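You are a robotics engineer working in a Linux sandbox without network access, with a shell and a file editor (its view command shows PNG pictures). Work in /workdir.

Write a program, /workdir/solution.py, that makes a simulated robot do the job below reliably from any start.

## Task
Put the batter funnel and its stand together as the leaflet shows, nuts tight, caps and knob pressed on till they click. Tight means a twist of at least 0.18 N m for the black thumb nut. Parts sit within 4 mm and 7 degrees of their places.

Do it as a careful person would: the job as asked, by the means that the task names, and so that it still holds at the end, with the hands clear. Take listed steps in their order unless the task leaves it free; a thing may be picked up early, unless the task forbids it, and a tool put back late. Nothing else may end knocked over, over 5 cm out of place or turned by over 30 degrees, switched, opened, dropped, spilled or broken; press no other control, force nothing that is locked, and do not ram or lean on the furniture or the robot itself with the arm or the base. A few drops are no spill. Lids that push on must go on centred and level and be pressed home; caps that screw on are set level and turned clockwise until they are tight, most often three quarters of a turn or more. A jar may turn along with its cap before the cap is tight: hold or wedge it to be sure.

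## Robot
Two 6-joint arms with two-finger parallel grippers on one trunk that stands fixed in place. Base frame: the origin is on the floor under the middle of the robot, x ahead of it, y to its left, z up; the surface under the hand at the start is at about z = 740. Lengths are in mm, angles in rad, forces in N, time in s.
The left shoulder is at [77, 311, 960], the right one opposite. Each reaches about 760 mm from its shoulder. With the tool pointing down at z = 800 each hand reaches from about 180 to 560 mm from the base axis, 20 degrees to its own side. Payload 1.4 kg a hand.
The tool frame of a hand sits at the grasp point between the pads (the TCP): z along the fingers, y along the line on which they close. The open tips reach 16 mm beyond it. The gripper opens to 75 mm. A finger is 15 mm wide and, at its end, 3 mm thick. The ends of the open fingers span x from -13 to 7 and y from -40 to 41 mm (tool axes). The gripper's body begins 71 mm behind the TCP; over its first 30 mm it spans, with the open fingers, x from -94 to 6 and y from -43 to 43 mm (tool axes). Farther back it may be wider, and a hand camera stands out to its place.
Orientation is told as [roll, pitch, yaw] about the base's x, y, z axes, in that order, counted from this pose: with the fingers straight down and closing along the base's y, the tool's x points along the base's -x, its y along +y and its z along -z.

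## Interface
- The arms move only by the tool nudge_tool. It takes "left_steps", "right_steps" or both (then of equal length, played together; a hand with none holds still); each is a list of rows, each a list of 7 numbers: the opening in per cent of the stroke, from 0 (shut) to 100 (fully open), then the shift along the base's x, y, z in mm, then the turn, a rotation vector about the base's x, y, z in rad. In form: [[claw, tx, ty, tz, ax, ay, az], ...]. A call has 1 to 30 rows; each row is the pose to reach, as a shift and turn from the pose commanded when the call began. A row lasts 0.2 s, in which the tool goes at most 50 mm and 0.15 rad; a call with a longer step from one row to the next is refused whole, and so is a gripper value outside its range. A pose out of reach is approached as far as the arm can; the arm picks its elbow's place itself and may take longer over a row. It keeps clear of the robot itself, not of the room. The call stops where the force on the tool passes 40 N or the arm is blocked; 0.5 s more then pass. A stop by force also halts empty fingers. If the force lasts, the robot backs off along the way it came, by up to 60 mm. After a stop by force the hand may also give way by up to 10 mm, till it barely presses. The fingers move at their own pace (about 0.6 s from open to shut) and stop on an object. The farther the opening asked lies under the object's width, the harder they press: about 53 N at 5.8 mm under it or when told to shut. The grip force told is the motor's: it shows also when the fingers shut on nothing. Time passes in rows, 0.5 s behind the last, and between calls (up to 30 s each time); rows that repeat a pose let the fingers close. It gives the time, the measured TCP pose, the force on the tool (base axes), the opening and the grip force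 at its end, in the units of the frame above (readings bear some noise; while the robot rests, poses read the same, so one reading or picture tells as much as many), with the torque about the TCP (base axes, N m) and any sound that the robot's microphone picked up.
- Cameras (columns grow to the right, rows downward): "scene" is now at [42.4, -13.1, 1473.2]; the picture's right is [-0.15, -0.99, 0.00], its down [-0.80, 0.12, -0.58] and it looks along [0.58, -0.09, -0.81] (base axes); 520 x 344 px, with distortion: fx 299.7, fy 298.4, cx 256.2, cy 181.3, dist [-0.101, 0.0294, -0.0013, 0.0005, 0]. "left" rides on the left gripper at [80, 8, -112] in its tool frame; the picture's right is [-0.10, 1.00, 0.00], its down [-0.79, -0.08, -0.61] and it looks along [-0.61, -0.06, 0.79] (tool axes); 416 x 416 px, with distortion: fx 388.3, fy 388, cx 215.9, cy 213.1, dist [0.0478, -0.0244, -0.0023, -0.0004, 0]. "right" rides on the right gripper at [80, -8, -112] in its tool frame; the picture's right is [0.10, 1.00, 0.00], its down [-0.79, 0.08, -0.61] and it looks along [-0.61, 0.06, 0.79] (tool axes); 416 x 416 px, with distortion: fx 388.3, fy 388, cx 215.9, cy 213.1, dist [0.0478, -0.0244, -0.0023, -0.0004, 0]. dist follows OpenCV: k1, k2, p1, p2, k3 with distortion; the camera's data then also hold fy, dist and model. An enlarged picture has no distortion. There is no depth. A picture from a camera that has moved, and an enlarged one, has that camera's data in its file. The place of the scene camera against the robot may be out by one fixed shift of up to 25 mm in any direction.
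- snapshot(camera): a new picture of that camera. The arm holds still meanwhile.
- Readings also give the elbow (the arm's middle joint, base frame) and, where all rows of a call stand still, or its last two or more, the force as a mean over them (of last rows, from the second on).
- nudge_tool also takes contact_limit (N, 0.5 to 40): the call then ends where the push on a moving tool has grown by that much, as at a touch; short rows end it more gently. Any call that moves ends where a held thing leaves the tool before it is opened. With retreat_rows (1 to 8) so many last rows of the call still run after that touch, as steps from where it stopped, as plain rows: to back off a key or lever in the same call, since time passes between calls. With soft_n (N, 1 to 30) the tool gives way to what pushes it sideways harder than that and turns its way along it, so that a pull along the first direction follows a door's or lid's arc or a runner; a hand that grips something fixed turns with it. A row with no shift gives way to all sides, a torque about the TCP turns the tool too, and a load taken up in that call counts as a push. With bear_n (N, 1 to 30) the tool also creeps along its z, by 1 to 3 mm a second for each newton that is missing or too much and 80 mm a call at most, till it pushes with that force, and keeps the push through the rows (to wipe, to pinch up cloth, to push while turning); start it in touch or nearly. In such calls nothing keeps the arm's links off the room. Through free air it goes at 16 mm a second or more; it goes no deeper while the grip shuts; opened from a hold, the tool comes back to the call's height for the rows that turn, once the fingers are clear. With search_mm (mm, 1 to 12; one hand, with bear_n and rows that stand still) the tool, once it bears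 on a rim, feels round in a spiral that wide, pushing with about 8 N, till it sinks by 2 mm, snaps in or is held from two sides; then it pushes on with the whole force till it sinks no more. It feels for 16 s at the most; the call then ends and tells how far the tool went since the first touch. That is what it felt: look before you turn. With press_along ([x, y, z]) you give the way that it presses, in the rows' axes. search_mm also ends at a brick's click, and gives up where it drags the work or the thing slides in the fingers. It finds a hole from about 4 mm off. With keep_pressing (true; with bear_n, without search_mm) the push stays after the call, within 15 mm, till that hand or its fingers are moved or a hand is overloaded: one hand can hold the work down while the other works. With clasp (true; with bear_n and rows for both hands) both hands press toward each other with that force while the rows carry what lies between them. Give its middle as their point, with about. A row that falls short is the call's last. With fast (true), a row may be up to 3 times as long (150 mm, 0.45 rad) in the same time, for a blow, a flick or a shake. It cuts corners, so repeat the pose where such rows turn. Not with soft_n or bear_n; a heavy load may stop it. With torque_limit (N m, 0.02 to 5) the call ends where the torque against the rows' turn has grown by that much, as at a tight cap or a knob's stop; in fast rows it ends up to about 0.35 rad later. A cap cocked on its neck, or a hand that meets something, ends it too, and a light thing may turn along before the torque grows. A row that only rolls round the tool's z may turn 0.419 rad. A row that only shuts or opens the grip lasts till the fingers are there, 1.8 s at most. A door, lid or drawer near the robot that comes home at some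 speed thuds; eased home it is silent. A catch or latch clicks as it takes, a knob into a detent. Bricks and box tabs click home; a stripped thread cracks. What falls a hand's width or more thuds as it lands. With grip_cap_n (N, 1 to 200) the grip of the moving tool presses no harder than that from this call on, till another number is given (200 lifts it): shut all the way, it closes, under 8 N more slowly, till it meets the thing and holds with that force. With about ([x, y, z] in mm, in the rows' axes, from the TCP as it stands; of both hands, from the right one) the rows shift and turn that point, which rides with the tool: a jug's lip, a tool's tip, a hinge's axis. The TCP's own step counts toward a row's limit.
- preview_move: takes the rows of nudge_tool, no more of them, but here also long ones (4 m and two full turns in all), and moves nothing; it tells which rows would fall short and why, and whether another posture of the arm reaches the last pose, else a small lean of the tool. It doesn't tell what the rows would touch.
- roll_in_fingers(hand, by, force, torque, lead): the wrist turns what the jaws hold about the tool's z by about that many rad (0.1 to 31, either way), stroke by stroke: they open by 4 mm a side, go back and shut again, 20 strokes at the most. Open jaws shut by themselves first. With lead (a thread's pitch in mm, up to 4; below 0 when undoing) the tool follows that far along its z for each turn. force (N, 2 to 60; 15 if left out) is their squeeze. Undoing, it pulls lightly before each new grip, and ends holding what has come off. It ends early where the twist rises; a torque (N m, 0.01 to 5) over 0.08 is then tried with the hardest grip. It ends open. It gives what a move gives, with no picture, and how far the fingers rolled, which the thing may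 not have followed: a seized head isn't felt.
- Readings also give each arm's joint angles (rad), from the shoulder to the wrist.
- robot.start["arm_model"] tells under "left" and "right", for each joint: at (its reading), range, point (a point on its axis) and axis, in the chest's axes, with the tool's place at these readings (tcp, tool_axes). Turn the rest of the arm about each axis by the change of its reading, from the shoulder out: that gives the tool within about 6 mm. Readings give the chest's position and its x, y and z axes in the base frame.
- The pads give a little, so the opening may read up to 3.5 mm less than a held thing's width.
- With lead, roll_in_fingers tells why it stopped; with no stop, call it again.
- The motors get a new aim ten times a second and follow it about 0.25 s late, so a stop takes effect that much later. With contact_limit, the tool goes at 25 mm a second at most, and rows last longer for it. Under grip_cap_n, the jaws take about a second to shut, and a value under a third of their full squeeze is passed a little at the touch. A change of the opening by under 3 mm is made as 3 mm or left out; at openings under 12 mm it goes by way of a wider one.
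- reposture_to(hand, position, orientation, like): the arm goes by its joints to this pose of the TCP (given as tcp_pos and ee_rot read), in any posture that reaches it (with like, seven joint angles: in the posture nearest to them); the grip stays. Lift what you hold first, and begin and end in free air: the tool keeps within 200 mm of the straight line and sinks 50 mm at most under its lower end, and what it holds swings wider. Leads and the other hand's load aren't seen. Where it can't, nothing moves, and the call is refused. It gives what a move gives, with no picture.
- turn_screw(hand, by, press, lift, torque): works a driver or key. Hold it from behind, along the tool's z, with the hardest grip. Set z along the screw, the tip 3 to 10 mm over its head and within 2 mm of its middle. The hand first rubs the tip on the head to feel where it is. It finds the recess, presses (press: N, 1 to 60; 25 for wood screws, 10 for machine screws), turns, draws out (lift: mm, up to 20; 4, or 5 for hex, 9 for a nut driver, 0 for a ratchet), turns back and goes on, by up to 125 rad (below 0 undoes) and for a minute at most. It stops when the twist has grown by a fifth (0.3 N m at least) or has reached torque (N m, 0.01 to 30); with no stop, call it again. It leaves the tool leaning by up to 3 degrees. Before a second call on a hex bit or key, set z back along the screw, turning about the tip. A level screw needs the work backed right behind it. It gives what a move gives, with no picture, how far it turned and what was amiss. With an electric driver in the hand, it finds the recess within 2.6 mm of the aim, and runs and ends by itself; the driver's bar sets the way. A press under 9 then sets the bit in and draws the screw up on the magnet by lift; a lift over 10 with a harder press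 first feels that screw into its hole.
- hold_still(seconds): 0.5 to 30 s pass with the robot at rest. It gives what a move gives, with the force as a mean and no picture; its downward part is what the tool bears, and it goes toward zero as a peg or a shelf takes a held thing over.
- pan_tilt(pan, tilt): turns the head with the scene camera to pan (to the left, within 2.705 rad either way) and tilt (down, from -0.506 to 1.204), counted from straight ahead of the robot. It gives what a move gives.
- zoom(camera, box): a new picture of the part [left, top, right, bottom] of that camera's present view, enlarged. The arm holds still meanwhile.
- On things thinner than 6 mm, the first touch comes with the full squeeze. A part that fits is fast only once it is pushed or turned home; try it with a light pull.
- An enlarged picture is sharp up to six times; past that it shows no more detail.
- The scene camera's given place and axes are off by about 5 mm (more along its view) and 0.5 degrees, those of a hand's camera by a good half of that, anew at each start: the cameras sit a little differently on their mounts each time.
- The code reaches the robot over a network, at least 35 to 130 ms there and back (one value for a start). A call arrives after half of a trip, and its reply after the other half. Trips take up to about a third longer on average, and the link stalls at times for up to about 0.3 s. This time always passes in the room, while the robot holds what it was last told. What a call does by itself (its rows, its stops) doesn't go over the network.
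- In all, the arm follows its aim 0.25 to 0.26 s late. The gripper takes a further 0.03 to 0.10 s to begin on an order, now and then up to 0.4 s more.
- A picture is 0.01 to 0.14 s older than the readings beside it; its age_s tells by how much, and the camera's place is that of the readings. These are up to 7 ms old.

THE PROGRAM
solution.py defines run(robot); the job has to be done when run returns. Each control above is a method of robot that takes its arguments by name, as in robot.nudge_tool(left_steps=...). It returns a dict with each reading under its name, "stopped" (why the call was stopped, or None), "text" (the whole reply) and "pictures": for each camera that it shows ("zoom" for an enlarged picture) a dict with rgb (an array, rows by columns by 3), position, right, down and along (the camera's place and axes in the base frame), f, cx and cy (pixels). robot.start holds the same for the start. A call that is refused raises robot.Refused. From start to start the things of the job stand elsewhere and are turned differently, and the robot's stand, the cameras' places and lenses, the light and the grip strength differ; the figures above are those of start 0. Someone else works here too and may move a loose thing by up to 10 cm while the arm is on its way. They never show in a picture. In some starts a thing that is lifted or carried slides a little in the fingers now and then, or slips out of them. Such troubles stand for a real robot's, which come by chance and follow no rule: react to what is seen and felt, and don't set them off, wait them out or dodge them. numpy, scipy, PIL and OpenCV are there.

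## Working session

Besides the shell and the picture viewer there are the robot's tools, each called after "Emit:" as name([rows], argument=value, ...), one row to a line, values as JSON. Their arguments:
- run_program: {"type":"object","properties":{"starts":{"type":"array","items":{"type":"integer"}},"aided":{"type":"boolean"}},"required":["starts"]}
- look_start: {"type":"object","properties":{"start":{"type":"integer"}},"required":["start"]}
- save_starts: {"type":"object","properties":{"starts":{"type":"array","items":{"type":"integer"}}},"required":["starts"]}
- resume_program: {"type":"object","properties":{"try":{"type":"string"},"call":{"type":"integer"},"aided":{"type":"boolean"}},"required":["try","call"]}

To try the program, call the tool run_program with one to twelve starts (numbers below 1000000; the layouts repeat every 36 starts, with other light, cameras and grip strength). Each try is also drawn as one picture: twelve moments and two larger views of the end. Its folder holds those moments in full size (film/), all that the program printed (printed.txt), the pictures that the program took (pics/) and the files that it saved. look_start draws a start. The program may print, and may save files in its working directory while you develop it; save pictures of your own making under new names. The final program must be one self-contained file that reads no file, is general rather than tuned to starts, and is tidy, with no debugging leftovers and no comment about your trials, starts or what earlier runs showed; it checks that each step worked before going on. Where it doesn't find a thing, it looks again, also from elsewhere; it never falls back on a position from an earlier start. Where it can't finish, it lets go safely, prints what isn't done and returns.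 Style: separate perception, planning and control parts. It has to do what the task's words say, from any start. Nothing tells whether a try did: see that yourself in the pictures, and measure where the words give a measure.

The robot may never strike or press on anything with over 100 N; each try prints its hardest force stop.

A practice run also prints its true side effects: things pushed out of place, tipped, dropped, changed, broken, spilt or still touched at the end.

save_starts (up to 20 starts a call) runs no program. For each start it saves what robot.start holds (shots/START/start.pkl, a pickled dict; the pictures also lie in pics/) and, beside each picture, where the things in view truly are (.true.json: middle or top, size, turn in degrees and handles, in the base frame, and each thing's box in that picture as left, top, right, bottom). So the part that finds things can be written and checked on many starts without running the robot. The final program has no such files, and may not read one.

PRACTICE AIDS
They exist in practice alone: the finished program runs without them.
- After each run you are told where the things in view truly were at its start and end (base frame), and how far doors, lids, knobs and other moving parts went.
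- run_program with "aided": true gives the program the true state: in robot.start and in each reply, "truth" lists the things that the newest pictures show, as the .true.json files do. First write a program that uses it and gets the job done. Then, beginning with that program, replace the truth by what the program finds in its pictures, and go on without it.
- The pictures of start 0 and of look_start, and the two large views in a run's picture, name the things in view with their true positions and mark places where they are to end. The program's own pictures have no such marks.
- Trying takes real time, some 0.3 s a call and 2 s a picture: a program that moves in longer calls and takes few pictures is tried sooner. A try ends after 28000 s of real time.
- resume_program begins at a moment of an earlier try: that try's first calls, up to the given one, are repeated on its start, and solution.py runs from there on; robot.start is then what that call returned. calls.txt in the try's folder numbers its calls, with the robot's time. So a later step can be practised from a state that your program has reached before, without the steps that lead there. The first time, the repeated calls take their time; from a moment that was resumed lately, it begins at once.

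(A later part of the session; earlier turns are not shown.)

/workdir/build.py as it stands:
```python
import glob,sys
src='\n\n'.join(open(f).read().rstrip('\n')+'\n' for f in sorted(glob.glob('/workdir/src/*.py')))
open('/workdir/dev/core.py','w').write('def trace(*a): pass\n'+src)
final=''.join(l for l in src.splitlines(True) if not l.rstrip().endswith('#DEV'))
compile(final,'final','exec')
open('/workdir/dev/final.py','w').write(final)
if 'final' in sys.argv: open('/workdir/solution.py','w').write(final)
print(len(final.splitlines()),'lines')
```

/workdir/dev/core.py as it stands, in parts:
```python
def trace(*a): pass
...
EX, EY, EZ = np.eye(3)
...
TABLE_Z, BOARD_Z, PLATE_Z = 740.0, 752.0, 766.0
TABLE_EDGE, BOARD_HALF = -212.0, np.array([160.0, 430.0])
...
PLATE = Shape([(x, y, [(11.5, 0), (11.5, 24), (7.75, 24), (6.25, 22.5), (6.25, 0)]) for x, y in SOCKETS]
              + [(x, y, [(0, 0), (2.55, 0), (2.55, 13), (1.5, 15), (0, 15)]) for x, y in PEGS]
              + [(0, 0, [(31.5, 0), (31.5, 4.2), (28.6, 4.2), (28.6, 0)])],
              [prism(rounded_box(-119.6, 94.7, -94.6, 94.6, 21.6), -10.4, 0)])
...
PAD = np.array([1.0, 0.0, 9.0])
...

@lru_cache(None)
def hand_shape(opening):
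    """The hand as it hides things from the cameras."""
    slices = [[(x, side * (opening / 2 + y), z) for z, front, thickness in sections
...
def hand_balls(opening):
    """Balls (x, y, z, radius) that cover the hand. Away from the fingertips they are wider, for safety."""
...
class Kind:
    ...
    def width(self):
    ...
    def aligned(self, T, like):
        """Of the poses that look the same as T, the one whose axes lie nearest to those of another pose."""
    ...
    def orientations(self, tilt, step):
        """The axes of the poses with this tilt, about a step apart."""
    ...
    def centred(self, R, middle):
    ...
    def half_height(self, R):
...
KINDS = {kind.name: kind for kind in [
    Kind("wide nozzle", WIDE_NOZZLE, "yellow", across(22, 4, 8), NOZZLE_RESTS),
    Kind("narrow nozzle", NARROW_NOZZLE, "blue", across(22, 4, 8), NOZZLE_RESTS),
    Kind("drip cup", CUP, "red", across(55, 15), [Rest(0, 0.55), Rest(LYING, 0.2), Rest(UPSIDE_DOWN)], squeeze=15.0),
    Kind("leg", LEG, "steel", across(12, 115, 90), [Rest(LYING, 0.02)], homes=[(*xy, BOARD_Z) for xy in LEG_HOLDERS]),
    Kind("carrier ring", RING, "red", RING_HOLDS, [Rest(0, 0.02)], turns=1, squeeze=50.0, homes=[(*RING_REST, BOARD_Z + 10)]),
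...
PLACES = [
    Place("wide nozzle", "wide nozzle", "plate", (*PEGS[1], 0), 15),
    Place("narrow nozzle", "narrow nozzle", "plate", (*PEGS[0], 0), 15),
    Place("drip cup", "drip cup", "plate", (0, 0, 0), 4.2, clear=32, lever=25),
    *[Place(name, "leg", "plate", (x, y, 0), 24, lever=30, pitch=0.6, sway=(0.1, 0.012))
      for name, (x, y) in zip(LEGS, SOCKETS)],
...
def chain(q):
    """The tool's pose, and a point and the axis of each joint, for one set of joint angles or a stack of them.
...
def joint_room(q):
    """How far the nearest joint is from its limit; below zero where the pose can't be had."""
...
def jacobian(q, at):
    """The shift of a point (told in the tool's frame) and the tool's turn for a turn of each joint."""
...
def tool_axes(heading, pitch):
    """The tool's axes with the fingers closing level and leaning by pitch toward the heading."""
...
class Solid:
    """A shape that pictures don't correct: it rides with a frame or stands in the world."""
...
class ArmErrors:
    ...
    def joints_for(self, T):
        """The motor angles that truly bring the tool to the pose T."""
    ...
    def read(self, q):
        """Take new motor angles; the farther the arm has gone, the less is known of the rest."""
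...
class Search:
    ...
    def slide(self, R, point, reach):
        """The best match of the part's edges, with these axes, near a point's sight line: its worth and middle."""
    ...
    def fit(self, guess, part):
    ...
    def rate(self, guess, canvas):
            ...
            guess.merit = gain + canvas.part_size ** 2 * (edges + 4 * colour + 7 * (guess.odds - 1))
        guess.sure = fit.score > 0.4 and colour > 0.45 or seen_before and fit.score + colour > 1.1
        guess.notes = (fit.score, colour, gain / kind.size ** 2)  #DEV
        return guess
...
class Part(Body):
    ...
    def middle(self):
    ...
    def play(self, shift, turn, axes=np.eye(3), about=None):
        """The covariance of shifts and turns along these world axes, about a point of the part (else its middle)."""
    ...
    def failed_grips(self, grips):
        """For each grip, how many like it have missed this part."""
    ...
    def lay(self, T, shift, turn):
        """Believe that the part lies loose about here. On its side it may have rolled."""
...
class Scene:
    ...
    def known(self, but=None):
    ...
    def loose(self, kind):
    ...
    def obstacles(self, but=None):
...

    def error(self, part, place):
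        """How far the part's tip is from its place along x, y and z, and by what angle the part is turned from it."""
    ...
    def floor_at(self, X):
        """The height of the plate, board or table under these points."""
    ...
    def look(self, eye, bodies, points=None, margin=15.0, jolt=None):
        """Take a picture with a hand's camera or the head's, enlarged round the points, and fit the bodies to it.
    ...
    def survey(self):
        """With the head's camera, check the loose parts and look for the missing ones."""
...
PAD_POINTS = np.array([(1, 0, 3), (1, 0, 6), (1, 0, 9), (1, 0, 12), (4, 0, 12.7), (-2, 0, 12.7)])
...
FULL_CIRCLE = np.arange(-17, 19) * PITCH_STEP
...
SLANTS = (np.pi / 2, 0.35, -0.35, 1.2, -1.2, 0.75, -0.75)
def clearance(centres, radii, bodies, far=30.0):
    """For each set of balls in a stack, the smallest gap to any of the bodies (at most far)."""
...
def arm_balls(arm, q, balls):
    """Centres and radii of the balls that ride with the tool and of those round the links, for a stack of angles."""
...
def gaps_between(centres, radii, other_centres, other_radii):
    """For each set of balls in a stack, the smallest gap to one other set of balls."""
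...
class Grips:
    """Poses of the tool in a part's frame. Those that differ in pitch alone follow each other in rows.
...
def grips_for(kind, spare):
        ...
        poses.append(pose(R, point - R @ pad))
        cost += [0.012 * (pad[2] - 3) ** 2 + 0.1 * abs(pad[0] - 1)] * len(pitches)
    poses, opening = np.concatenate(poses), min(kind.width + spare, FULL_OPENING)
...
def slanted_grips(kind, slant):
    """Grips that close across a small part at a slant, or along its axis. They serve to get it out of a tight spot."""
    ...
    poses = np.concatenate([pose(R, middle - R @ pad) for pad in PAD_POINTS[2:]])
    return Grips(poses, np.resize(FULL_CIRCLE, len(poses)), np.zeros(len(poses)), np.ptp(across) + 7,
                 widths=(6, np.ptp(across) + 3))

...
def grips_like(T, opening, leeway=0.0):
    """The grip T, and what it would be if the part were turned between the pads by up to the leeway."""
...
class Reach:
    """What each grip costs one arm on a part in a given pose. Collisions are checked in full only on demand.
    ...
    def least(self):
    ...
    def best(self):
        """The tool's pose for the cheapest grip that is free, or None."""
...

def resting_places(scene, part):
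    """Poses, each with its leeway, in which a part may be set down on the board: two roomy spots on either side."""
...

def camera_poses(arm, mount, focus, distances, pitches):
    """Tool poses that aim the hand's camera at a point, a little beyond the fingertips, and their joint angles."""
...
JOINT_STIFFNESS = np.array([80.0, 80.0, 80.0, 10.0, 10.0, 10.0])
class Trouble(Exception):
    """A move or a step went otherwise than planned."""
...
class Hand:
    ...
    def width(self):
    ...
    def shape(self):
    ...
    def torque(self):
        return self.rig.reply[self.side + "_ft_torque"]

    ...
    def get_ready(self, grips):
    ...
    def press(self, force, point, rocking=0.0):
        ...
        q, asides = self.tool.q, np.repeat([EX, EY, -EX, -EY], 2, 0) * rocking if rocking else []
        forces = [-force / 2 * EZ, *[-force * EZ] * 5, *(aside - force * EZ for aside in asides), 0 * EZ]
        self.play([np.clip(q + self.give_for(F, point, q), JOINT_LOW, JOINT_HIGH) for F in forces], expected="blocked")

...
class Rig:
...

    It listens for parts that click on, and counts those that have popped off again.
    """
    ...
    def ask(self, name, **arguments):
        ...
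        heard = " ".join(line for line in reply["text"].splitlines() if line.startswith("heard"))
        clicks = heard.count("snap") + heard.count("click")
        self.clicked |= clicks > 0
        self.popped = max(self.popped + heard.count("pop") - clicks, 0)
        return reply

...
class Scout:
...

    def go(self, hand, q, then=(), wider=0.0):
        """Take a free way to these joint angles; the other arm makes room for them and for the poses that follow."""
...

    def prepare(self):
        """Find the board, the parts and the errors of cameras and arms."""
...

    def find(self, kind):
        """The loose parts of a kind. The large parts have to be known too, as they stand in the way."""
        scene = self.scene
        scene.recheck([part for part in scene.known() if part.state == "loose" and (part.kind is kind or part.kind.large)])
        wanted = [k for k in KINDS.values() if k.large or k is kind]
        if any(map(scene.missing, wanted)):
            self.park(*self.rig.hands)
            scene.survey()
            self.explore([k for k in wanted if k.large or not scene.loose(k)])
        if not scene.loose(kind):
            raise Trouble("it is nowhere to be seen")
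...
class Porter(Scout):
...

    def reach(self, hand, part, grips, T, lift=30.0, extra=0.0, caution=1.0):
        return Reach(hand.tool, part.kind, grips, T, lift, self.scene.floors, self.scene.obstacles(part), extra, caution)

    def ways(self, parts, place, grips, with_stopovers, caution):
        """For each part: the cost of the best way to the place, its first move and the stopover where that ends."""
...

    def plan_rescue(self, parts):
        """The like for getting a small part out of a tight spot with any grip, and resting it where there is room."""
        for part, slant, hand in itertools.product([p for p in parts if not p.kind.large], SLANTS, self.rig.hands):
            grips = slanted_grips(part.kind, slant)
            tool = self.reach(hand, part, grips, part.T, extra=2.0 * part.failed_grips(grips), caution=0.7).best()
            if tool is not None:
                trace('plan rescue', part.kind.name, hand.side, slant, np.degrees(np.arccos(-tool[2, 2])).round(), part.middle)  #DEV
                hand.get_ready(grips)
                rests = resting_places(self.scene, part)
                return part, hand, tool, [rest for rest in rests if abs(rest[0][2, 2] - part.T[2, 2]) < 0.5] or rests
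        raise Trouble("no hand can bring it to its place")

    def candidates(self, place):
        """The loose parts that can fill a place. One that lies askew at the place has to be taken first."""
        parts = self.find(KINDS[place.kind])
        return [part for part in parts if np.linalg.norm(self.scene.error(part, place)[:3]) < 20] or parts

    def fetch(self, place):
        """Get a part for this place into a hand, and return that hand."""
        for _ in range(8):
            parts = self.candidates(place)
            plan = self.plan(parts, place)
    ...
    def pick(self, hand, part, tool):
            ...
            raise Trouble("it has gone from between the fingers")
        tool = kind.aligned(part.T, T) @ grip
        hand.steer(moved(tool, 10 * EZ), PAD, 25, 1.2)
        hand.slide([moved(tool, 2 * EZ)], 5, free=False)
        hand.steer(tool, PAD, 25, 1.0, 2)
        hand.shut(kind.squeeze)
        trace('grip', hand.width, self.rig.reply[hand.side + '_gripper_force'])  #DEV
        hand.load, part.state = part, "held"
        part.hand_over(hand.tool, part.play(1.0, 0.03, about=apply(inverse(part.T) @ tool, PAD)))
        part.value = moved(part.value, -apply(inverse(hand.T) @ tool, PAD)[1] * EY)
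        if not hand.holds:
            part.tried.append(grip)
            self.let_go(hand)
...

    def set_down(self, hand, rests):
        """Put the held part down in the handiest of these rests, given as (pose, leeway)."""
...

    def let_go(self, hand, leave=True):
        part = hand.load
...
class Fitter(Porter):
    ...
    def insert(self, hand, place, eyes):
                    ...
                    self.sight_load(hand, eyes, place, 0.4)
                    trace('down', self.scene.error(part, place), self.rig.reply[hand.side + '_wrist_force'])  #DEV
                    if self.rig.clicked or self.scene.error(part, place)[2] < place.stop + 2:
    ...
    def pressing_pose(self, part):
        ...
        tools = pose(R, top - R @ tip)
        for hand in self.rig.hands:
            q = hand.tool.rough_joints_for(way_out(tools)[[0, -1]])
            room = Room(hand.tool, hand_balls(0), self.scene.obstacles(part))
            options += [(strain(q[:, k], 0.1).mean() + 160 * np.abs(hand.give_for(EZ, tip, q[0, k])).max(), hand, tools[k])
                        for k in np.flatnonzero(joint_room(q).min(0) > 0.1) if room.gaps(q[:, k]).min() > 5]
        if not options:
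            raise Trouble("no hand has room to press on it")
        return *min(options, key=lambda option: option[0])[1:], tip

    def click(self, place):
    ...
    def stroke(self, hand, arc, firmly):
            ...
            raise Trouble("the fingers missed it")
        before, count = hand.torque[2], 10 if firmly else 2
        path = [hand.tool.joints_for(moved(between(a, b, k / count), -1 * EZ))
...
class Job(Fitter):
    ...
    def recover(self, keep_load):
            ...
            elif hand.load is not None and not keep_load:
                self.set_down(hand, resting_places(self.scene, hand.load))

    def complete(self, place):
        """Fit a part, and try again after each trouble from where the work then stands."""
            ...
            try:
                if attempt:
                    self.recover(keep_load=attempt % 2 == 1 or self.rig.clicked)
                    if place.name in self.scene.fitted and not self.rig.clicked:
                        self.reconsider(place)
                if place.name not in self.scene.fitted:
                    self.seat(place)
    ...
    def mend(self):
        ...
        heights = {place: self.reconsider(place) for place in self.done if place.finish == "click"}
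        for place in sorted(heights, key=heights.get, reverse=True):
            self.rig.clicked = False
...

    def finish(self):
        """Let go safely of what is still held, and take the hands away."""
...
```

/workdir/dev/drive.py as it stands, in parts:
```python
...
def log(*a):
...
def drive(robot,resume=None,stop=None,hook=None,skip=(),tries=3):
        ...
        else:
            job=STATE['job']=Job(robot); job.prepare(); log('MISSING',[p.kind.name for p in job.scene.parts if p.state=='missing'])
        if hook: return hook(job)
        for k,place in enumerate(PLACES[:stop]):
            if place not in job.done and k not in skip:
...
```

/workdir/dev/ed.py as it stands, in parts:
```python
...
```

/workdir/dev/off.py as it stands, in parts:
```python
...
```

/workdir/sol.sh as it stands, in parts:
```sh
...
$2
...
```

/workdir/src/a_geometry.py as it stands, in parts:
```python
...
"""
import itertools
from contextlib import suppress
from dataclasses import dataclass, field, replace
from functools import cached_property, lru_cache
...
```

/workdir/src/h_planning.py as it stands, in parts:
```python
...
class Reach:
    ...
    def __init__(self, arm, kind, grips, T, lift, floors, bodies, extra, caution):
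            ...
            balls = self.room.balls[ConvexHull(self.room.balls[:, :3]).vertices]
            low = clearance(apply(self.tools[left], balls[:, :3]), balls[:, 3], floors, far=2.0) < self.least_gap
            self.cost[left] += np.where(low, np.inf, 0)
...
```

```bash
cd /workdir && python3 - <<'E'
import re,glob,numpy as np
z=[]
for f in glob.glob('runs/03[4-9]*/log.txt'):
    L=[l for l in open(f) if 'TEXT' not in l]
    for a,b in zip(L,L[1:]):
        if '] grip ' in b and '] steer' in a:
            v=np.array(re.search(r'steer \w+ \[(.*?)\]',a).group(1).split(),float); z.append((v[2],np.hypot(v[0],v[1]),float(b.split()[3]),f[5:-8],b.split()[0]))
z.sort(); print(len(z),np.percentile([a[0] for a in z],[1,5,50,95,99]),np.percentile([a[1] for a in z],[50,95,99]))
for a in z[:9]: print(*[round(x,1) if isinstance(x,float) else x for x in a])
E
python3 - <<'E'
import sys; sys.path.insert(0,'/workdir/dev')
from ed import *
cut('h_','def resting_places(','def camera_poses(','''def roomy_spots(scene, part):
    """Points on the board where a part may be set down: two on either side of the plate."""
    spots = np.array([(x, y, BOARD_Z) for x in (-100, -50, 0, 50, 100) for y in np.arange(-380, 381, 40.0)])
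    things = [body for body in scene.obstacles(part) if body not in scene.floors]
    room = clearance(spots[:, None] + 8 * EZ, np.zeros(1), things, far=150.0) - part.kind.size / 2
    room = np.minimum(room, (BOARD_HALF - np.abs(spots[:, :2])).min(1) - part.kind.size / 2 + 15)
    worth = np.minimum(room, 50) - 0.06 * np.linalg.norm(apply(inverse(scene.rig.base.T), spots)[:, :2] - [400, 0], axis=1)
    for side in (1, -1):
        left = (spots[:, 1] * side > 0) & (room > 8)
        for _ in range(2):
            if left.any():
                spot = spots[np.where(left, worth, -np.inf).argmax()]
                left &= np.linalg.norm(spots - spot, axis=1) > 110
                yield spot


def resting_places(scene, part):
    """Poses, each with its leeway, in which a part will stay when it is set down."""
    kind = part.kind
    return [(kind.centred(R, spot + kind.half_height(R) * EZ), rest.leeway) for spot in roomy_spots(scene, part)
            for rest in kind.rests if rest.leeway for R in kind.orientations(rest.tilt, 0.8)]


def makeshift_places(scene, part):
    """The like for a held part that fits none of those: poses that are handy for the arm, from which it may tip."""
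    kind = part.kind
    return [(kind.centred(R, spot + kind.half_height(R) * EZ), 0.3) for spot in roomy_spots(scene, part)
            for R in tool_axes(np.arange(8) * np.pi / 4, 0.3) @ part.value[:3, :3]]


def roomiest(tool, opening, bodies):
    """Of the poses within two millimetres of the tool's, the one at which the open fingertips have most room."""
    shifts = np.array([(x, y, 0) for x in (0, -1.5, 1.5) for y in (0, -1, 1, -2, 2)])
    tools, balls = tool @ pose(p=shifts), hand_balls(round(opening))
    tips = balls[balls[:, 2] > -5]
    centres = apply(moved(tools, 3 * EZ), tips[:, :3]).reshape(-1, 1, 3)
    gaps = clearance(centres, np.zeros(1), bodies).reshape(len(tools), -1) - tips[:, 3]
    return tools[(np.exp(-gaps).max(1) + 0.04 * np.linalg.norm(shifts, axis=1)).argmin()]


''')
sub('h_','''    return Grips(poses, np.resize(FULL_CIRCLE, len(poses)), np.zeros(len(poses)), np.ptp(across) + 7,
''','''    cost = np.repeat(depth_cost(PAD_POINTS[2:]), len(FULL_CIRCLE))
    return Grips(poses, np.resize(FULL_CIRCLE, len(poses)), cost, np.ptp(across) + 7,
''')
sub('h_','''        cost += [0.012 * (pad[2] - 3) ** 2 + 0.1 * abs(pad[0] - 1)] * len(pitches)''','''        cost += [depth_cost(pad)] * len(pitches)''')
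sub('h_','''@lru_cache(None)
def grips_for(kind, spare):
    """The grips on a kind of part for fingers that open by so much more than its width. Deep ones cost least."""''','''def depth_cost(pad):
    """Grips cost least where they have the part deep between the middles of the pads."""
    return 0.012 * (pad[..., 2] - 3) ** 2 + 0.1 * np.abs(pad[..., 0] - 1)


@lru_cache(None)
def grips_for(kind, spare):
    """The grips on a kind of part for fingers that open by so much more than its width."""''')
cut('j_','    def go(self, hand','    def prepare(','''    def find_way(self, hand, q, then=()):
        """As try_to_go, but the other arm makes room for these joint angles and for the poses that follow."""
        if not joint_room(q) > 0:
            return False
        room, ahead = self.room(hand), np.nan_to_num([q, *(hand.tool.joints_for(T) for T in then)])
        if gaps_between(*arm_balls(hand.tool, ahead, room.balls), *room.other).min() > 35 and self.try_to_go(hand, q):
            return True
        self.park(self.rig.other(hand))
        return self.try_to_go(hand, q)

    def go(self, hand, q, then=()):
        if not self.find_way(hand, q, then):
            raise Trouble(f"the {hand.side} arm has no free way")

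''')
cut('j_','    def reach(self','    def ways(','''    def reach(self, hand, part, grips, T, lift=30.0, extra=0.0, caution=1.0, also=()):
        bodies = [*self.scene.obstacles(part), *also]
        return Reach(hand.tool, part.kind, grips, T, lift, self.scene.floors, bodies, extra, caution)

''')
cut('j_','    def plan_rescue(','    def candidates(','''    def plan_rescue(self, parts):
        """The like for getting a small part out of a tight spot with any grip, and resting it where there is room."""
        for part in [part for part in parts if not part.kind.large]:
            for grips in [grips_for(part.kind, 7.0), *(slanted_grips(part.kind, slant) for slant in SLANTS)]:
                reaches = [self.reach(hand, part, grips, part.T, extra=2.0 * part.failed_grips(grips), caution=0.7)
                           for hand in self.rig.hands]
                options = [(reach.best(), reach.least.min(), hand) for reach, hand in zip(reaches, self.rig.hands)]
                tool, _, hand = min(options, key=lambda option: option[1])
                if tool is not None:
                    trace('plan rescue', part.kind.name, hand.side, grips.opening, np.degrees(np.arccos(-tool[2, 2])).round(), part.middle)  #DEV
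                    hand.get_ready(grips)
                    return part, hand, tool, [rest for rest in resting_places(self.scene, part) if rest[0][2, 2] > 0.9]
        raise Trouble("no hand can bring it to its place")

    def will_be_barred(self, part):
        """Whether the stand, built up to where this part comes in, will leave no good grip on it."""
        stand = self.scene.stand_before(part.kind)
        return all(self.reach(hand, part, grips_for(part.kind, spare), part.T, caution=1.4, also=stand).best() is None
                   for spare in (14.0, 7.0) for hand in self.rig.hands)

''')
cut('j_','    def set_down(','    def let_go(','''    def landings(self, hand, rests):
        """Poses of the held part and of the tool for setting it down, the best first."""
        part = hand.load
        for options in (rests, resting_places(self.scene, part), makeshift_places(self.scene, part)):
            reaches = [self.reach(hand, part, grips_like(inverse(part.value), hand.span, leeway), moved(T, drop * EZ),
                                  extra=drop, caution=0.3) for T, leeway in options for drop in (0, 3, 7)]
            for reach in sorted(reaches, key=lambda reach: reach.least.min()):
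                if reach.best() is not None:
                    yield reach.part_pose, reach.best()

    def set_down(self, hand, rests=()):
        """Put the held part down on the board, if possible in one of these rests, given as (pose, leeway)."""
        part, kind = hand.load, hand.load.kind
        for rest, tool in itertools.islice(self.landings(hand, rests), 12):
            if self.find_way(hand, hand.tool.joints_for(moved(tool, 28 * EZ)), [tool]):
                trace('set down', kind.name, apply(rest, kind.shape.middle), np.degrees(np.arccos(rest[2, 2].clip(-1, 1))).round(), len(rests))  #DEV
                self.check_load(hand)
                self.lower_to_floor(hand, tool)
                self.let_go(hand)
                R = kind.aligned(rest, part.T)[:3, :3]
                part.lay(kind.centred(R, [*apply(rest, kind.shape.middle)[:2], BOARD_Z + kind.half_height(R)]), (3, 3, 1), 0.05)
                return
        raise Trouble("there is no room to set it down")

    def lower_to_floor(self, hand, tool):
        """Go down at about this pose till the load, or else a fingertip, touches."""
        balls = hand.balls()
        X = apply(tool, balls[:, :3])
        tool = moved(tool, (self.scene.floor_at(X) - X[:, 2] + balls[:, 3] - 1).max() * EZ)
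        hand.slide([moved(tool, 7 * EZ)])
        hand.steer(moved(tool, 4 * EZ), PAD, 25, 1.2, 3)
        hand.slide([moved(tool, -1.5 * EZ)], 2.5, free=False)

''')
sub('j_','''        tool = kind.aligned(part.T, T) @ grip
''','''        tool = roomiest(kind.aligned(part.T, T) @ grip, hand.span, self.scene.obstacles())
''')
sub('j_','''self.set_down(hand, resting_places(self.scene, hand.load))''','''self.set_down(hand)''')
sub('g_','''    def error(self, part, place):''','''    def stand_before(self, kind):
        """The parts of the stand as they will sit when the last part of this kind is due."""
        poses, due = {"plate": self.plate.T}, max(k for k, place in enumerate(PLACES) if place.kind == kind.name)
        for place in PLACES[:due]:
            poses[place.name] = poses[place.carrier] @ pose(p=place.at)
        return [Solid(KINDS[place.kind].shape, at=poses[place.name]) for place in PLACES[:due]]

    def error(self, part, place):''')
sub('f_','''        guess.sure = fit.score > 0.4 and colour > 0.45 or seen_before and fit.score + colour > 1.1
''','''        plain = colour > 0.45 and (kind.large or colour + 0.15 * gain / kind.size ** 2 > 0.8)
        guess.sure = fit.score > 0.4 and plain or seen_before and fit.score + colour > 1.1
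''')
E
python3 build.py; cd dev; cat > t36.py <<'E'
from off import *
for s in (0,1,2,3,4,5,6,7,13,14,15,16):
    job=off(f'036_start{s}/ck/*_0.pkl'); t=time.time()
    print(s,[(p.kind.name,p.middle.round().tolist()) for p in job.scene.known() if not p.kind.large and job.will_be_barred(p)],round(time.time()-t,1))
E
python3 t36.py
```

```text
292 [-5.38  -1.745  0.4    2.49   3.8  ] [0.80622577 2.48562486 3.30122475]
-21.5 2.6 0.0 039_start0 [1148
-12.9 2.0 0.0 036_start0 [1148
-7.2 1.4 0.0 036_start4 [518
-5.2 1.5 16.4 034_start14 [921
-2.5 2.6 10.7 036_start13 [215
-2.2 0.2 11.6 034_start16 [442
-2.1 0.2 19.9 036_start14 [137
-2.1 0.4 54.3 034_start0 [210
-2.1 0.4 6.0 036_start1 [607
2897 lines
0 [('wide nozzle', [-73.0, -166.0, 763.0]), ('narrow nozzle', [99.0, -200.0, 763.0]), ('drip cup', [55.0, 150.0, 763.0]), ('cap', [179.0, 313.0, 747.0]), ('cap', [-105.0, 158.0, 759.0]), ('cap', [-157.0, -119.0, 759.0]), ('spring', [38.0, -200.0, 765.0]), ('thumb nut', [-112.0, -384.0, 759.0]), ('thumb nut', [-115.0, -271.0, 759.0]), ('knob', [-184.0, 79.0, 753.0])] 0.9
1 [('wide nozzle', [-156.0, -92.0, 763.0]), ('narrow nozzle', [-69.0, -206.0, 763.0]), ('drip cup', [107.0, 166.0, 763.0]), ('cap', [-204.0, 202.0, 749.0]), ('cap', [41.0, 156.0, 759.0]), ('cap', [-194.0, -19.0, 747.0]), ('spring', [-126.0, -200.0, 765.0]), ('thumb nut', [-99.0, -403.0, 759.0]), ('thumb nut', [-115.0, -271.0, 759.0]), ('knob', [144.0, -257.0, 763.0])] 0.4
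2 [('wide nozzle', [27.0, -190.0, 763.0]), ('narrow nozzle', [-58.0, -172.0, 763.0]), ('drip cup', [133.0, 186.0, 763.0]), ('cap', [-147.0, 244.0, 759.0]), ('cap', [-5.0, 195.0, 759.0]), ('cap', [-157.0, 301.0, 759.0]), ('spring', [-145.0, -39.0, 765.0]), ('thumb nut', [1.0, -443.0, 753.0]), ('thumb nut', [-115.0, -270.0, 759.0]), ('knob', [65.0, 156.0, 763.0])] 0.4
3 [('wide nozzle', [-157.0, -161.0, 763.0]), ('narrow nozzle', [-55.0, 194.0, 763.0]), ('drip cup', [-171.0, 44.0, 759.0]), ('cap', [156.0, 171.0, 759.0]), ('cap', [-154.0, 286.0, 759.0]), ('cap', [-147.0, -96.0, 759.0]), ('spring', [179.0, -204.0, 747.0]), ('thumb nut', [-115.0, -271.0, 759.0]), ('thumb nut', [-91.0, -357.0, 759.0]), ('knob', [-77.0, -191.0, 763.0])] 0.4
4 [('wide nozzle', [-97.0, -262.0, 763.0]), ('narrow nozzle', [18.0, -168.0, 763.0]), ('drip cup', [135.0, 193.0, 763.0]), ('cap', [-175.0, -46.0, 749.0]), ('cap', [-188.0, 268.0, 747.0]), ('cap', [-155.0, 109.0, 759.0]), ('spring', [-158.0, -204.0, 765.0]), ('thumb nut', [-133.0, -359.0, 759.0]), ('thumb nut', [-150.0, -267.0, 759.0]), ('knob', [-185.0, -127.0, 753.0])] 0.4
5 [('wide nozzle', [-194.0, -197.0, 751.0]), ('narrow nozzle', [-149.0, 8.0, 763.0]), ('drip cup', [-165.0, 240.0, 759.0]), ('cap', [-1.0, -164.0, 759.0]), ('cap', [68.0, 149.0, 759.0]), ('cap', [-156.0, 79.0, 759.0]), ('spring', [-100.0, -203.0, 765.0]), ('thumb nut', [-115.0, -271.0, 759.0]), ('thumb nut', [-150.0, -336.0, 759.0]), ('knob', [73.0, -156.0, 763.0])] 0.4
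6 [('wide nozzle', [-85.0, -191.0, 763.0]), ('narrow nozzle', [-118.0, -145.0, 763.0]), ('drip cup', [69.0, 170.0, 763.0]), ('cap', [-178.0, 71.0, 749.0]), ('cap', [160.0, 153.0, 759.0]), ('cap', [-199.0, 237.0, 747.0]), ('spring', [-177.0, -385.0, 747.0]), ('thumb nut', [-118.0, -269.0, 759.0]), ('thumb nut', [-157.0, -352.0, 759.0]), ('knob', [-160.0, -98.0, 763.0])] 0.4
7 [('wide nozzle', [-149.0, 107.0, 763.0]), ('narrow nozzle', [48.0, -196.0, 763.0]), ('drip cup', [129.0, 157.0, 763.0]), ('cap', [32.0, 155.0, 759.0]), ('cap', [86.0, 276.0, 759.0]), ('cap', [172.0, 409.0, 747.0]), ('spring', [174.0, -147.0, 747.0]), ('thumb nut', [-118.0, -412.0, 759.0]), ('thumb nut', [-115.0, -270.0, 759.0]), ('knob', [-174.0, -160.0, 751.0])] 0.4
13 [('wide nozzle', [-161.0, -20.0, 763.0]), ('narrow nozzle', [-76.0, 176.0, 763.0]), ('drip cup', [-152.0, 278.0, 763.0]), ('cap', [-173.0, 124.0, 747.0]), ('cap', [147.0, 174.0, 759.0]), ('cap', [-156.0, 20.0, 759.0]), ('spring', [-100.0, -188.0, 765.0]), ('thumb nut', [-138.0, -403.0, 759.0]), ('thumb nut', [173.0, -347.0, 755.0]), ('knob', [27.0, -196.0, 763.0])] 0.4
14 [('wide nozzle', [-22.0, -188.0, 763.0]), ('narrow nozzle', [-200.0, 82.0, 751.0]), ('drip cup', [27.0, 170.0, 763.0]), ('cap', [-172.0, 189.0, 747.0]), ('cap', [-149.0, 285.0, 759.0]), ('cap', [-125.0, 185.0, 759.0]), ('spring', [-80.0, -178.0, 765.0]), ('thumb nut', [-120.0, -423.0, 759.0]), ('thumb nut', [-115.0, -271.0, 759.0]), ('knob', [-187.0, 45.0, 753.0])] 0.4
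15 [('wide nozzle', [-198.0, 18.0, 750.0]), ('narrow nozzle', [-192.0, -313.0, 750.0]), ('drip cup', [105.0, 202.0, 763.0]), ('cap', [-140.0, 275.0, 759.0]), ('cap', [-145.0, 54.0, 759.0]), ('cap', [-89.0, -437.0, 747.0]), ('spring', [-192.0, -96.0, 747.0]), ('thumb nut', [-96.0, -427.0, 759.0]), ('thumb nut', [-102.0, -271.0, 759.0]), ('knob', [68.0, -175.0, 763.0])] 0.4
16 [('wide nozzle', [-145.0, -214.0, 763.0]), ('narrow nozzle', [-200.0, 15.0, 750.0]), ('drip cup', [118.0, 155.0, 763.0]), ('cap', [-172.0, 40.0, 749.0]), ('cap', [172.0, 272.0, 749.0]), ('cap', [-152.0, -145.0, 759.0]), ('spring', [38.0, -204.0, 765.0]), ('thumb nut', [-107.0, -382.0, 759.0]), ('thumb nut', [-115.0, -271.0, 759.0]), ('knob', [-89.0, -184.0, 763.0])] 0.4
```

```bash
cd /workdir && sed -i 's/floors, far=2.0) < self.least_gap/floors, far=3.0) < self.least_gap/; s/caution=1.4, also/caution=1.2, also/' src/h_planning.py src/j_job.py && python3 build.py && cd dev && python3 t36.py
```

```text
2897 lines
0 [('cap', [179.0, 313.0, 747.0])] 2.0
1 [] 0.6
2 [] 0.7
3 [('spring', [179.0, -204.0, 747.0])] 0.8
4 [('cap', [-175.0, -46.0, 749.0])] 1.1
5 [] 0.7
6 [('cap', [-178.0, 71.0, 749.0]), ('spring', [-177.0, -385.0, 747.0])] 0.8
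7 [('spring', [174.0, -147.0, 747.0])] 1.4
13 [('thumb nut', [173.0, -347.0, 755.0])] 1.2
14 [] 1.0
15 [('cap', [-89.0, -437.0, 747.0])] 1.3
16 [('cap', [-172.0, 40.0, 749.0]), ('cap', [172.0, 272.0, 749.0])] 0.8
```

```bash
cd /workdir && python3 - <<'E'
import sys; sys.path.insert(0,'/workdir/dev')
from ed import *
sub('j_','''        hand.steer(tool, PAD, 25, 1.0, 2)
        hand.shut(kind.squeeze)
''','''        hand.steer(tool, PAD, 25, 1.0, 2)
        if np.linalg.norm(hand.offset(tool, PAD)[:3]) > 6:
            part.tried.append(grip)
            hand.relax()
            self.back_off(hand)
            raise Trouble("the fingers don't get round it")
        hand.shut(kind.squeeze)
''')
sub('j_','''    def find(self, kind):
        """The loose parts of a kind. The large parts have to be known too, as they stand in the way."""
''','''    def search(self, kinds):
        self.park(*self.rig.hands)
        self.scene.survey()
        self.explore(kinds)

    def find(self, kind):
        """The loose parts of a kind. The large parts have to be known too, as they stand in the way."""
''')
sub('j_','''        wanted = [k for k in KINDS.values() if k.large or k is kind]
        if any(map(scene.missing, wanted)):
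            self.park(*self.rig.hands)
            scene.survey()
            self.explore([k for k in wanted if k.large or not scene.loose(k)])
''','''        wanted = [k for k in KINDS.values() if k.large or k is kind]
        if any(map(scene.missing, wanted)):
            self.search(wanted)
''')
sub('j_','''    def complete(self, place):''','''    def clear_site(self):
        """Have a close look at small parts in tight spots, and move them into the open while they can be got at."""
        scene, rounds = self.scene, dict.fromkeys(self.scene.parts, 0)
        while True:
            part = next((p for p in scene.known() if not p.kind.large and rounds[p] < 6 and self.will_be_barred(p)), None)
            if part is None:
                return
            rounds[part] += 1
            try:
                self.recover(keep_load=False)
                if rounds[part] % 3 == 1:
                    self.study(part)
                elif part.state == "loose":
                    part, hand, tool, rests = self.plan_rescue([part])
                    if self.pick(hand, part, tool):
                        self.set_down(hand, rests)
            except Trouble as trouble:
                print(f"{part.kind.name}: {trouble}")
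                trace('TROUBLE', part.kind.name, trouble)  #DEV
            if part.state == "missing":
                with suppress(Trouble):
                    self.search([part.kind])

    def complete(self, place):''')
sub('j_','''                if attempt:
                    self.recover(keep_load=attempt % 2 == 1 or self.rig.clicked)
                    if place.name in self.scene.fitted and not self.rig.clicked:
                        self.reconsider(place)
''','''                self.recover(keep_load=attempt % 2 == 1 or self.rig.clicked)
                if place.name in self.scene.fitted and not self.rig.clicked:
                    self.reconsider(place)
''')
sub('j_','''        for hand in self.rig.hands:
            hand.relax()
            if hand.load is not None and not hand.holds:
                part = hand.load
                self.let_go(hand)
                part.state = "missing"
            elif hand.load is not None and not keep_load:
                self.set_down(hand)
''','''        for hand in [hand for hand in self.rig.hands if hand.load is not None]:
            hand.relax()
            if not hand.holds:
                part = hand.load
                self.let_go(hand)
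                part.state = "missing"
            elif not keep_load:
                self.set_down(hand)
''')
cut('j_','        for place in sorted(heights,','    def finish(','''        popped, self.rig.popped = self.rig.popped, 0
        for place in sorted(heights, key=heights.get, reverse=True):
            self.rig.clicked = False
            if heights[place] == np.inf:
                self.done.remove(place)
                self.complete(place)
            elif popped > 0:
                with suppress(Trouble):
                    self.click(place)
            popped -= self.rig.clicked
        if popped > 0 or self.rig.popped:
            raise Trouble("a cap has popped off and doesn't click on again")

''')
sub('j_','''        job.prepare()
''','''        job.prepare()
        job.clear_site()
''')
sub('j_','''before, count = hand.torque[2], 10 if firmly else 2''','''before, count = hand.torque[2], 20 if firmly else 2''')
sub('i_','''        clicks = heard.count("snap") + heard.count("click")
        self.clicked |= clicks > 0
        self.popped = max(self.popped + heard.count("pop") - clicks, 0)
''','''        for sound in re.findall("snap|click|pop", heard):
            if sound == "pop":
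                self.popped += 1
            elif self.popped:
                self.popped -= 1
            else:
                self.clicked = True
''')
sub('i_','''    It listens for parts that click on, and counts those that have popped off again.''','''    It listens for parts that click on, and counts those that have popped off and not snapped back.''')
sub('i_','''        forces = [-force / 2 * EZ, *[-force * EZ] * 5, *(aside - force * EZ for aside in asides), 0 * EZ]
''','''        ramp = np.outer(np.linspace(0, -force, 7), EZ)
        forces = [*ramp[1:], *ramp[[-1] * 4], *(ramp[-1] + aside for aside in asides), *ramp[-2::-1], *ramp[[0] * 3]]
''')
sub('a_','import itertools\n','import itertools\nimport re\n')
p='/workdir/dev/drive.py'; s=open(p).read()
s=s.replace("""if p.state=='missing'])
""","""if p.state=='missing']); checkpoint(job,'p')
        if not job.done and 'p' not in skip: job.clear_site()
""")
open(p,'w').write(s)
E
sed -n 1,22p src/a_geometry.py; ./sol.sh "resume='036_start1/ck/*_8.pkl 036_start4/ck/*_8.pkl',stop=10,tries=6"; ls runs/036_start1/ck runs/036_start4/ck | grep "_8"
```

```text
"""Assembles the batter funnel and its stand as the leaflet shows.

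The file has four parts: models (shapes, arm), perception, planning and control.
Lengths are in mm, angles in rad; poses are 4 x 4 matrices; a twist is (shift, turn).
World poses are told in the frame of the stand: its axis is x = y = 0, and z is the base's height.
"""
import itertools
import re
from contextlib import suppress
from dataclasses import dataclass, field, replace
from functools import cached_property, lru_cache

import cv2
import numpy as np
from scipy.spatial import ConvexHull
from scipy.spatial.distance import cdist
from scipy.spatial.transform import Rotation

# ======================================================================================
# Geometry
# ======================================================================================

2935 lines
0447_8.pkl
0431_8.pkl
```

```bash
cd /workdir && python3 - <<'E'
import sys; sys.path.insert(0,'/workdir/dev')
from ed import *
sub('j_','''        for hand in [hand for hand in self.rig.hands if hand.load is not None]:
            hand.relax()
            if not hand.holds:
                part = hand.load
                self.let_go(hand)
                part.state = "missing"
            elif not keep_load:
                self.set_down(hand)
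''','''        for hand in self.rig.hands:
            part = hand.load
            if part is None and hand.opening == 0:
                hand.open(hand.span)
            elif part is not None and not hand.holds:
                self.let_go(hand)
                part.state = "missing"
            elif part is not None and not keep_load:
                self.set_down(hand)
''')
E
./sol.sh "resume='036_start1/ck/*_8.pkl 036_start4/ck/*_8.pkl',stop=10,tries=6"
```

```text
2936 lines
```

Emit:
resume_program(try="036_start1", call=447)

```text
start 1: the program ran to its end; ended at 664 s after 145 calls; force stops 0; side effects: none; picture: runs/041_start1/film.png
truly, at the start (base frame, mm): stand leg middle [560.0, 305.0, 828.0], turned -90.0 degrees; stand leg middle [560.0, 247.0, 828.0], turned -90.0 degrees; stand leg middle [560.0, 189.0, 828.0], turned -90.0 degrees; drip cup middle [542.0, 86.0, 763.0], turned -11.0 degrees; narrow nozzle middle [366.0, -285.0, 763.0], turned 127.0 degrees; wide nozzle middle [279.0, -171.0, 763.0], turned -148.0 degrees; carrier ring middle [413.0, 230.0, 785.0], turned -90.0 degrees; steel batter funnel middle [507.0, -479.0, 815.0], turned -90.0 degrees; valve rod middle [550.0, -235.0, 832.0], turned -90.0 degrees; valve spring middle [310.0, -279.0, 765.0], turned -24.0 degrees; valve bridge middle [398.0, -456.0, 760.0], turned 88.0 degrees; leg cap middle [241.0, -99.0, 747.0], turned 104.0 degrees; leg cap middle [231.0, 122.0, 749.0], turned 108.0 degrees; leg cap middle [475.0, 76.0, 759.0], turned 70.0 degrees; black thumb nut middle [320.0, -350.0, 759.0], turned -90.0 degrees; black thumb nut middle [336.0, -481.0, 759.0], turned 104.0 degrees
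truly, at the end (base frame, mm): stand leg middle [508.0, -80.0, 842.0], turned -136.0 degrees; stand leg middle [378.0, -130.0, 842.0], turned -148.0 degrees; stand leg middle [380.0, -23.0, 842.0], turned -119.0 degrees; drip cup middle [434.0, -79.0, 777.0], turned -25.0 degrees; narrow nozzle middle [335.0, -52.0, 777.0], turned 156.0 degrees; wide nozzle middle [334.0, -100.0, 777.0], turned -164.0 degrees; carrier ring middle [441.0, -78.0, 925.0], turned -91.0 degrees; steel batter funnel middle [507.0, -479.0, 815.0], turned -90.0 degrees; valve rod middle [550.0, -235.0, 832.0], turned -90.0 degrees; valve spring middle [310.0, -279.0, 765.0], turned -24.0 degrees; valve bridge middle [397.0, -456.0, 760.0], turned 88.0 degrees; leg cap middle [378.0, -130.0, 916.0], turned 109.0 degrees; leg cap middle [380.0, -23.0, 916.0], turned 12.0 degrees; leg cap middle [508.0, -80.0, 916.0], turned 101.0 degrees; black thumb nut middle [320.0, -350.0, 759.0], turned -90.0 degrees; black thumb nut middle [336.0, -481.0, 759.0], turned 104.0 degrees
done
```

```bash
cd /workdir; cat > lg.sh <<'E'
#!/bin/bash
# lg.sh RUN [pattern]: short log
for f in runs/$1*/log.txt; do echo "--- $f"; grep -E "${2:-=====|TROUBLE|press|STOPPED|TEXT|MEND|Error}" $f | sed -E 's/ [0-9]+s\]/]/; s/\(left hand\)|\(right hand\)//; s/stopped in row//' | cut -c1-${3:-110}; done
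E
./lg.sh 041 "=====|TROUBLE|press|STOPPED|TEXT|head.*PLATE"
```

```text
--- runs/041_start1/log.txt
[447] ===== cap on the left leg
[448] look 198 head 0.91 s0.8 PLATE:0.90/479/0.2 BOARD:0.99/110/0.0
[484] press 17 False [0.1, -0.3, -0.4]
[485] TEXT heard: snap
[485] press 26 True [-0.2, -1.8, -1.4]
[488] ===== cap on the right leg
[489] look 213 head 0.89 s0.5 PLATE:0.88/403/0.1 BOARD:0.98/50/0.1
[518] look 222 head 1.00 s0.2 PLATE:1.00/14/0.0 BOARD:1.00/87/0.0
[553] press 17 False [-1.7, 1.8, 1.0]
[554] STOPPED  14 : the arm was blocked (hand on something outside); the commanded pose is now the measured on
[554] TEXT heard: snap
[554] press 26 True [-5.2, 5.3, 9.6]
[555] TEXT heard: pop
[588] TEXT heard: snap
[588] press 28 True [-0.7, 0.4, -0.6]
```

```bash
cd /workdir && sed -n '/===== cap on the right/,$p' runs/041_start1/log.txt | grep -E "plan|set down|grip|entered|down|verify|land|MEND" | cut -c1-140; sed -n '552,557p' runs/041_start1/calls.txt; cat > dev/h_press.py <<'E'
from drive import *
class Done(Exception): pass
def hook(job):
    def press(hand,force,point,rocking=0):
        checkpoint(job,'press'); raise Done
    Hand.press=press
    try: job.complete(next(p for p in PLACES if p not in job.done))
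    except Done: pass
E
./sol.sh "resume='041_start1/ck/*_9.pkl',hook=hook" "from h_press import hook"
```

```text
[493 496s] plan cap right 19.17 29.0 14.0 1.0 False [-194.   -18.9  746.9] 179.0
[506 516s] grip 16.5 50.8
[509 523s] set down cap [-50.  180.  760.9] 90.0 1
[522 532s] plan cap left 9.91 1.0 14.0 1.0 True [-50.  180.  760.9] 90.0
[535 552s] grip 16.7 50.9
[549 573s] entered [-0.6 -0.7  1.3  0. ]
[552 573s] down [1.  0.5 2.4 0. ] [0.7, 0.7, 2.0]
[557 585s] MEND
[563 605s] verify cap on the far leg [-0.9 -0.8  0.9  0. ]
[569 622s] verify cap on the left leg [0.2 0.4 0.6 0. ]
[575 639s] verify cap on the right leg [-0.1 -0.2  1.8  0. ]
[579 642s] verify cap on the right leg [-0.1 -0.2  1.7  0. ]
[587 650s] land [ 0.1 -0.4 -0.2  0.  -0.  -0. ] 0
552 573.7 s zoom
553 578.3 s nudge_tool
554 581.5 s nudge_tool
555 582.3 s nudge_tool
556 583.6 s nudge_tool
557 585.4 s nudge_tool
2936 lines
```

Emit:
resume_program(try="041_start1", call=488)

```text
start 1: the program ran to its end; ended at 578 s after 68 calls; force stops 0; side effects: dropper cap is still touched; picture: runs/042_start1/film.png
truly, at the start (base frame, mm): stand leg middle [560.0, 305.0, 828.0], turned -90.0 degrees; stand leg middle [560.0, 247.0, 828.0], turned -90.0 degrees; stand leg middle [560.0, 189.0, 828.0], turned -90.0 degrees; drip cup middle [542.0, 86.0, 763.0], turned -11.0 degrees; narrow nozzle middle [366.0, -285.0, 763.0], turned 127.0 degrees; wide nozzle middle [279.0, -171.0, 763.0], turned -148.0 degrees; carrier ring middle [413.0, 230.0, 785.0], turned -90.0 degrees; steel batter funnel middle [507.0, -479.0, 815.0], turned -90.0 degrees; valve rod middle [550.0, -235.0, 832.0], turned -90.0 degrees; valve spring middle [310.0, -279.0, 765.0], turned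 -24.0 degrees; valve bridge middle [398.0, -456.0, 760.0], turned 88.0 degrees; leg cap middle [241.0, -99.0, 747.0], turned 104.0 degrees; leg cap middle [231.0, 122.0, 749.0], turned 108.0 degrees; leg cap middle [475.0, 76.0, 759.0], turned 70.0 degrees; black thumb nut middle [320.0, -350.0, 759.0], turned -90.0 degrees; black thumb nut middle [336.0, -481.0, 759.0], turned 104.0 degrees
truly, at the end (base frame, mm): stand leg middle [511.0, -80.0, 842.0], turned -135.0 degrees; stand leg middle [382.0, -134.0, 842.0], turned -147.0 degrees; stand leg middle [381.0, -26.0, 842.0], turned -119.0 degrees; drip cup middle [436.0, -81.0, 777.0], turned -23.0 degrees; narrow nozzle middle [337.0, -56.0, 777.0], turned 157.0 degrees; wide nozzle middle [337.0, -105.0, 777.0], turned -162.0 degrees; carrier ring middle [443.0, -80.0, 925.0], turned -90.0 degrees; steel batter funnel middle [507.0, -479.0, 815.0], turned -90.0 degrees; valve rod middle [550.0, -235.0, 832.0], turned -90.0 degrees; valve spring middle [310.0, -279.0, 765.0], turned -24.0 degrees; valve bridge middle [397.0, -456.0, 760.0], turned 88.0 degrees; leg cap middle [382.0, -134.0, 918.0], turned 124.0 degrees; leg cap middle [381.0, -26.0, 916.0], turned 12.0 degrees; leg cap middle [511.0, -80.0, 916.0], turned 102.0 degrees; black thumb nut middle [320.0, -350.0, 759.0], turned -90.0 degrees; black thumb nut middle [336.0, -481.0, 759.0], turned 104.0 degrees
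```

```bash
cd /workdir && ls runs/042_start1/ck; cat > dev/h_press2.py <<'E'
from drive import *
def hook(job):
    hand=next(h for h in job.rig.hands if h.load); part=hand.load; point=apply(part.value,part.shape.middle); q=hand.tool.q; T0=hand.T
    log(hand.side,q,'lag26',np.linalg.norm(chain(q+hand.give_for(-26*EZ,point,q))[0][:3,3]-chain(q)[0][:3,3]),hand.give_for(-26*EZ,point,q)*100)
    def rep(tag):
        r=job.rig.reply; dq=hand.aim-hand.tool.q; W=np.linalg.solve(jacobian(hand.tool.q,point).T*[.001,.001,.001,1,1,1],dq*JOINT_STIFFNESS)
        log(tag,'read',r[hand.side+'_wrist_force'],r[hand.side+'_ft_torque'],'model',W[:3],(W[3:]*100).round(),'moved',hand.offset(T0,point)*[-1,-1,-1,-1e3,-1e3,-1e3])
    rep(0)
    for F in (4,8,12,15,18,21,24,0):
        a=q+hand.give_for(-F*EZ,point,q); hand.play([a]*5,expected='blocked'); rep(F)
    job.scene.look(job.rig,[job.scene.plate,job.scene.board],apply(job.scene.plate.T,PLATE.corners),40,spread([25,25,0],[0,0,.1]))
E
./sol.sh "resume='042_start1/ck/*_press.pkl',hook=hook" "from h_press2 import hook"
```

```text
0556_press.pkl
2936 lines
```

Emit:
resume_program(try="042_start1", call=556)

```text
start 1: the program ran to its end; ended at 596 s after 9 calls; force stops 0; side effects: dropper cap is still touched; picture: runs/043_start1/film.png
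truly, at the start (base frame, mm): stand leg middle [560.0, 305.0, 828.0], turned -90.0 degrees; stand leg middle [560.0, 247.0, 828.0], turned -90.0 degrees; stand leg middle [560.0, 189.0, 828.0], turned -90.0 degrees; drip cup middle [542.0, 86.0, 763.0], turned -11.0 degrees; narrow nozzle middle [366.0, -285.0, 763.0], turned 127.0 degrees; wide nozzle middle [279.0, -171.0, 763.0], turned -148.0 degrees; carrier ring middle [413.0, 230.0, 785.0], turned -90.0 degrees; steel batter funnel middle [507.0, -479.0, 815.0], turned -90.0 degrees; valve rod middle [550.0, -235.0, 832.0], turned -90.0 degrees; valve spring middle [310.0, -279.0, 765.0], turned -24.0 degrees; valve bridge middle [398.0, -456.0, 760.0], turned 88.0 degrees; leg cap middle [241.0, -99.0, 747.0], turned 104.0 degrees; leg cap middle [231.0, 122.0, 749.0], turned 108.0 degrees; leg cap middle [475.0, 76.0, 759.0], turned 70.0 degrees; black thumb nut middle [320.0, -350.0, 759.0], turned -90.0 degrees; black thumb nut middle [336.0, -481.0, 759.0], turned 104.0 degrees
truly, at the end (base frame, mm): stand leg middle [512.0, -80.0, 842.0], turned -136.0 degrees; stand leg middle [384.0, -137.0, 842.0], turned -146.0 degrees; stand leg middle [381.0, -29.0, 843.0], turned -118.0 degrees; drip cup middle [436.0, -81.0, 777.0], turned -23.0 degrees; narrow nozzle middle [337.0, -56.0, 777.0], turned 157.0 degrees; wide nozzle middle [337.0, -105.0, 777.0], turned -162.0 degrees; carrier ring middle [446.0, -83.0, 926.0], turned -88.0 degrees; steel batter funnel middle [507.0, -479.0, 815.0], turned -90.0 degrees; valve rod middle [550.0, -235.0, 832.0], turned -90.0 degrees; valve spring middle [310.0, -279.0, 765.0], turned -24.0 degrees; valve bridge middle [397.0, -456.0, 760.0], turned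 88.0 degrees; leg cap middle [386.0, -140.0, 916.0], turned 123.0 degrees; leg cap middle [381.0, -31.0, 917.0], turned 13.0 degrees; leg cap middle [513.0, -80.0, 916.0], turned 101.0 degrees; black thumb nut middle [320.0, -350.0, 759.0], turned -90.0 degrees; black thumb nut middle [336.0, -481.0, 759.0], turned 104.0 degrees
```

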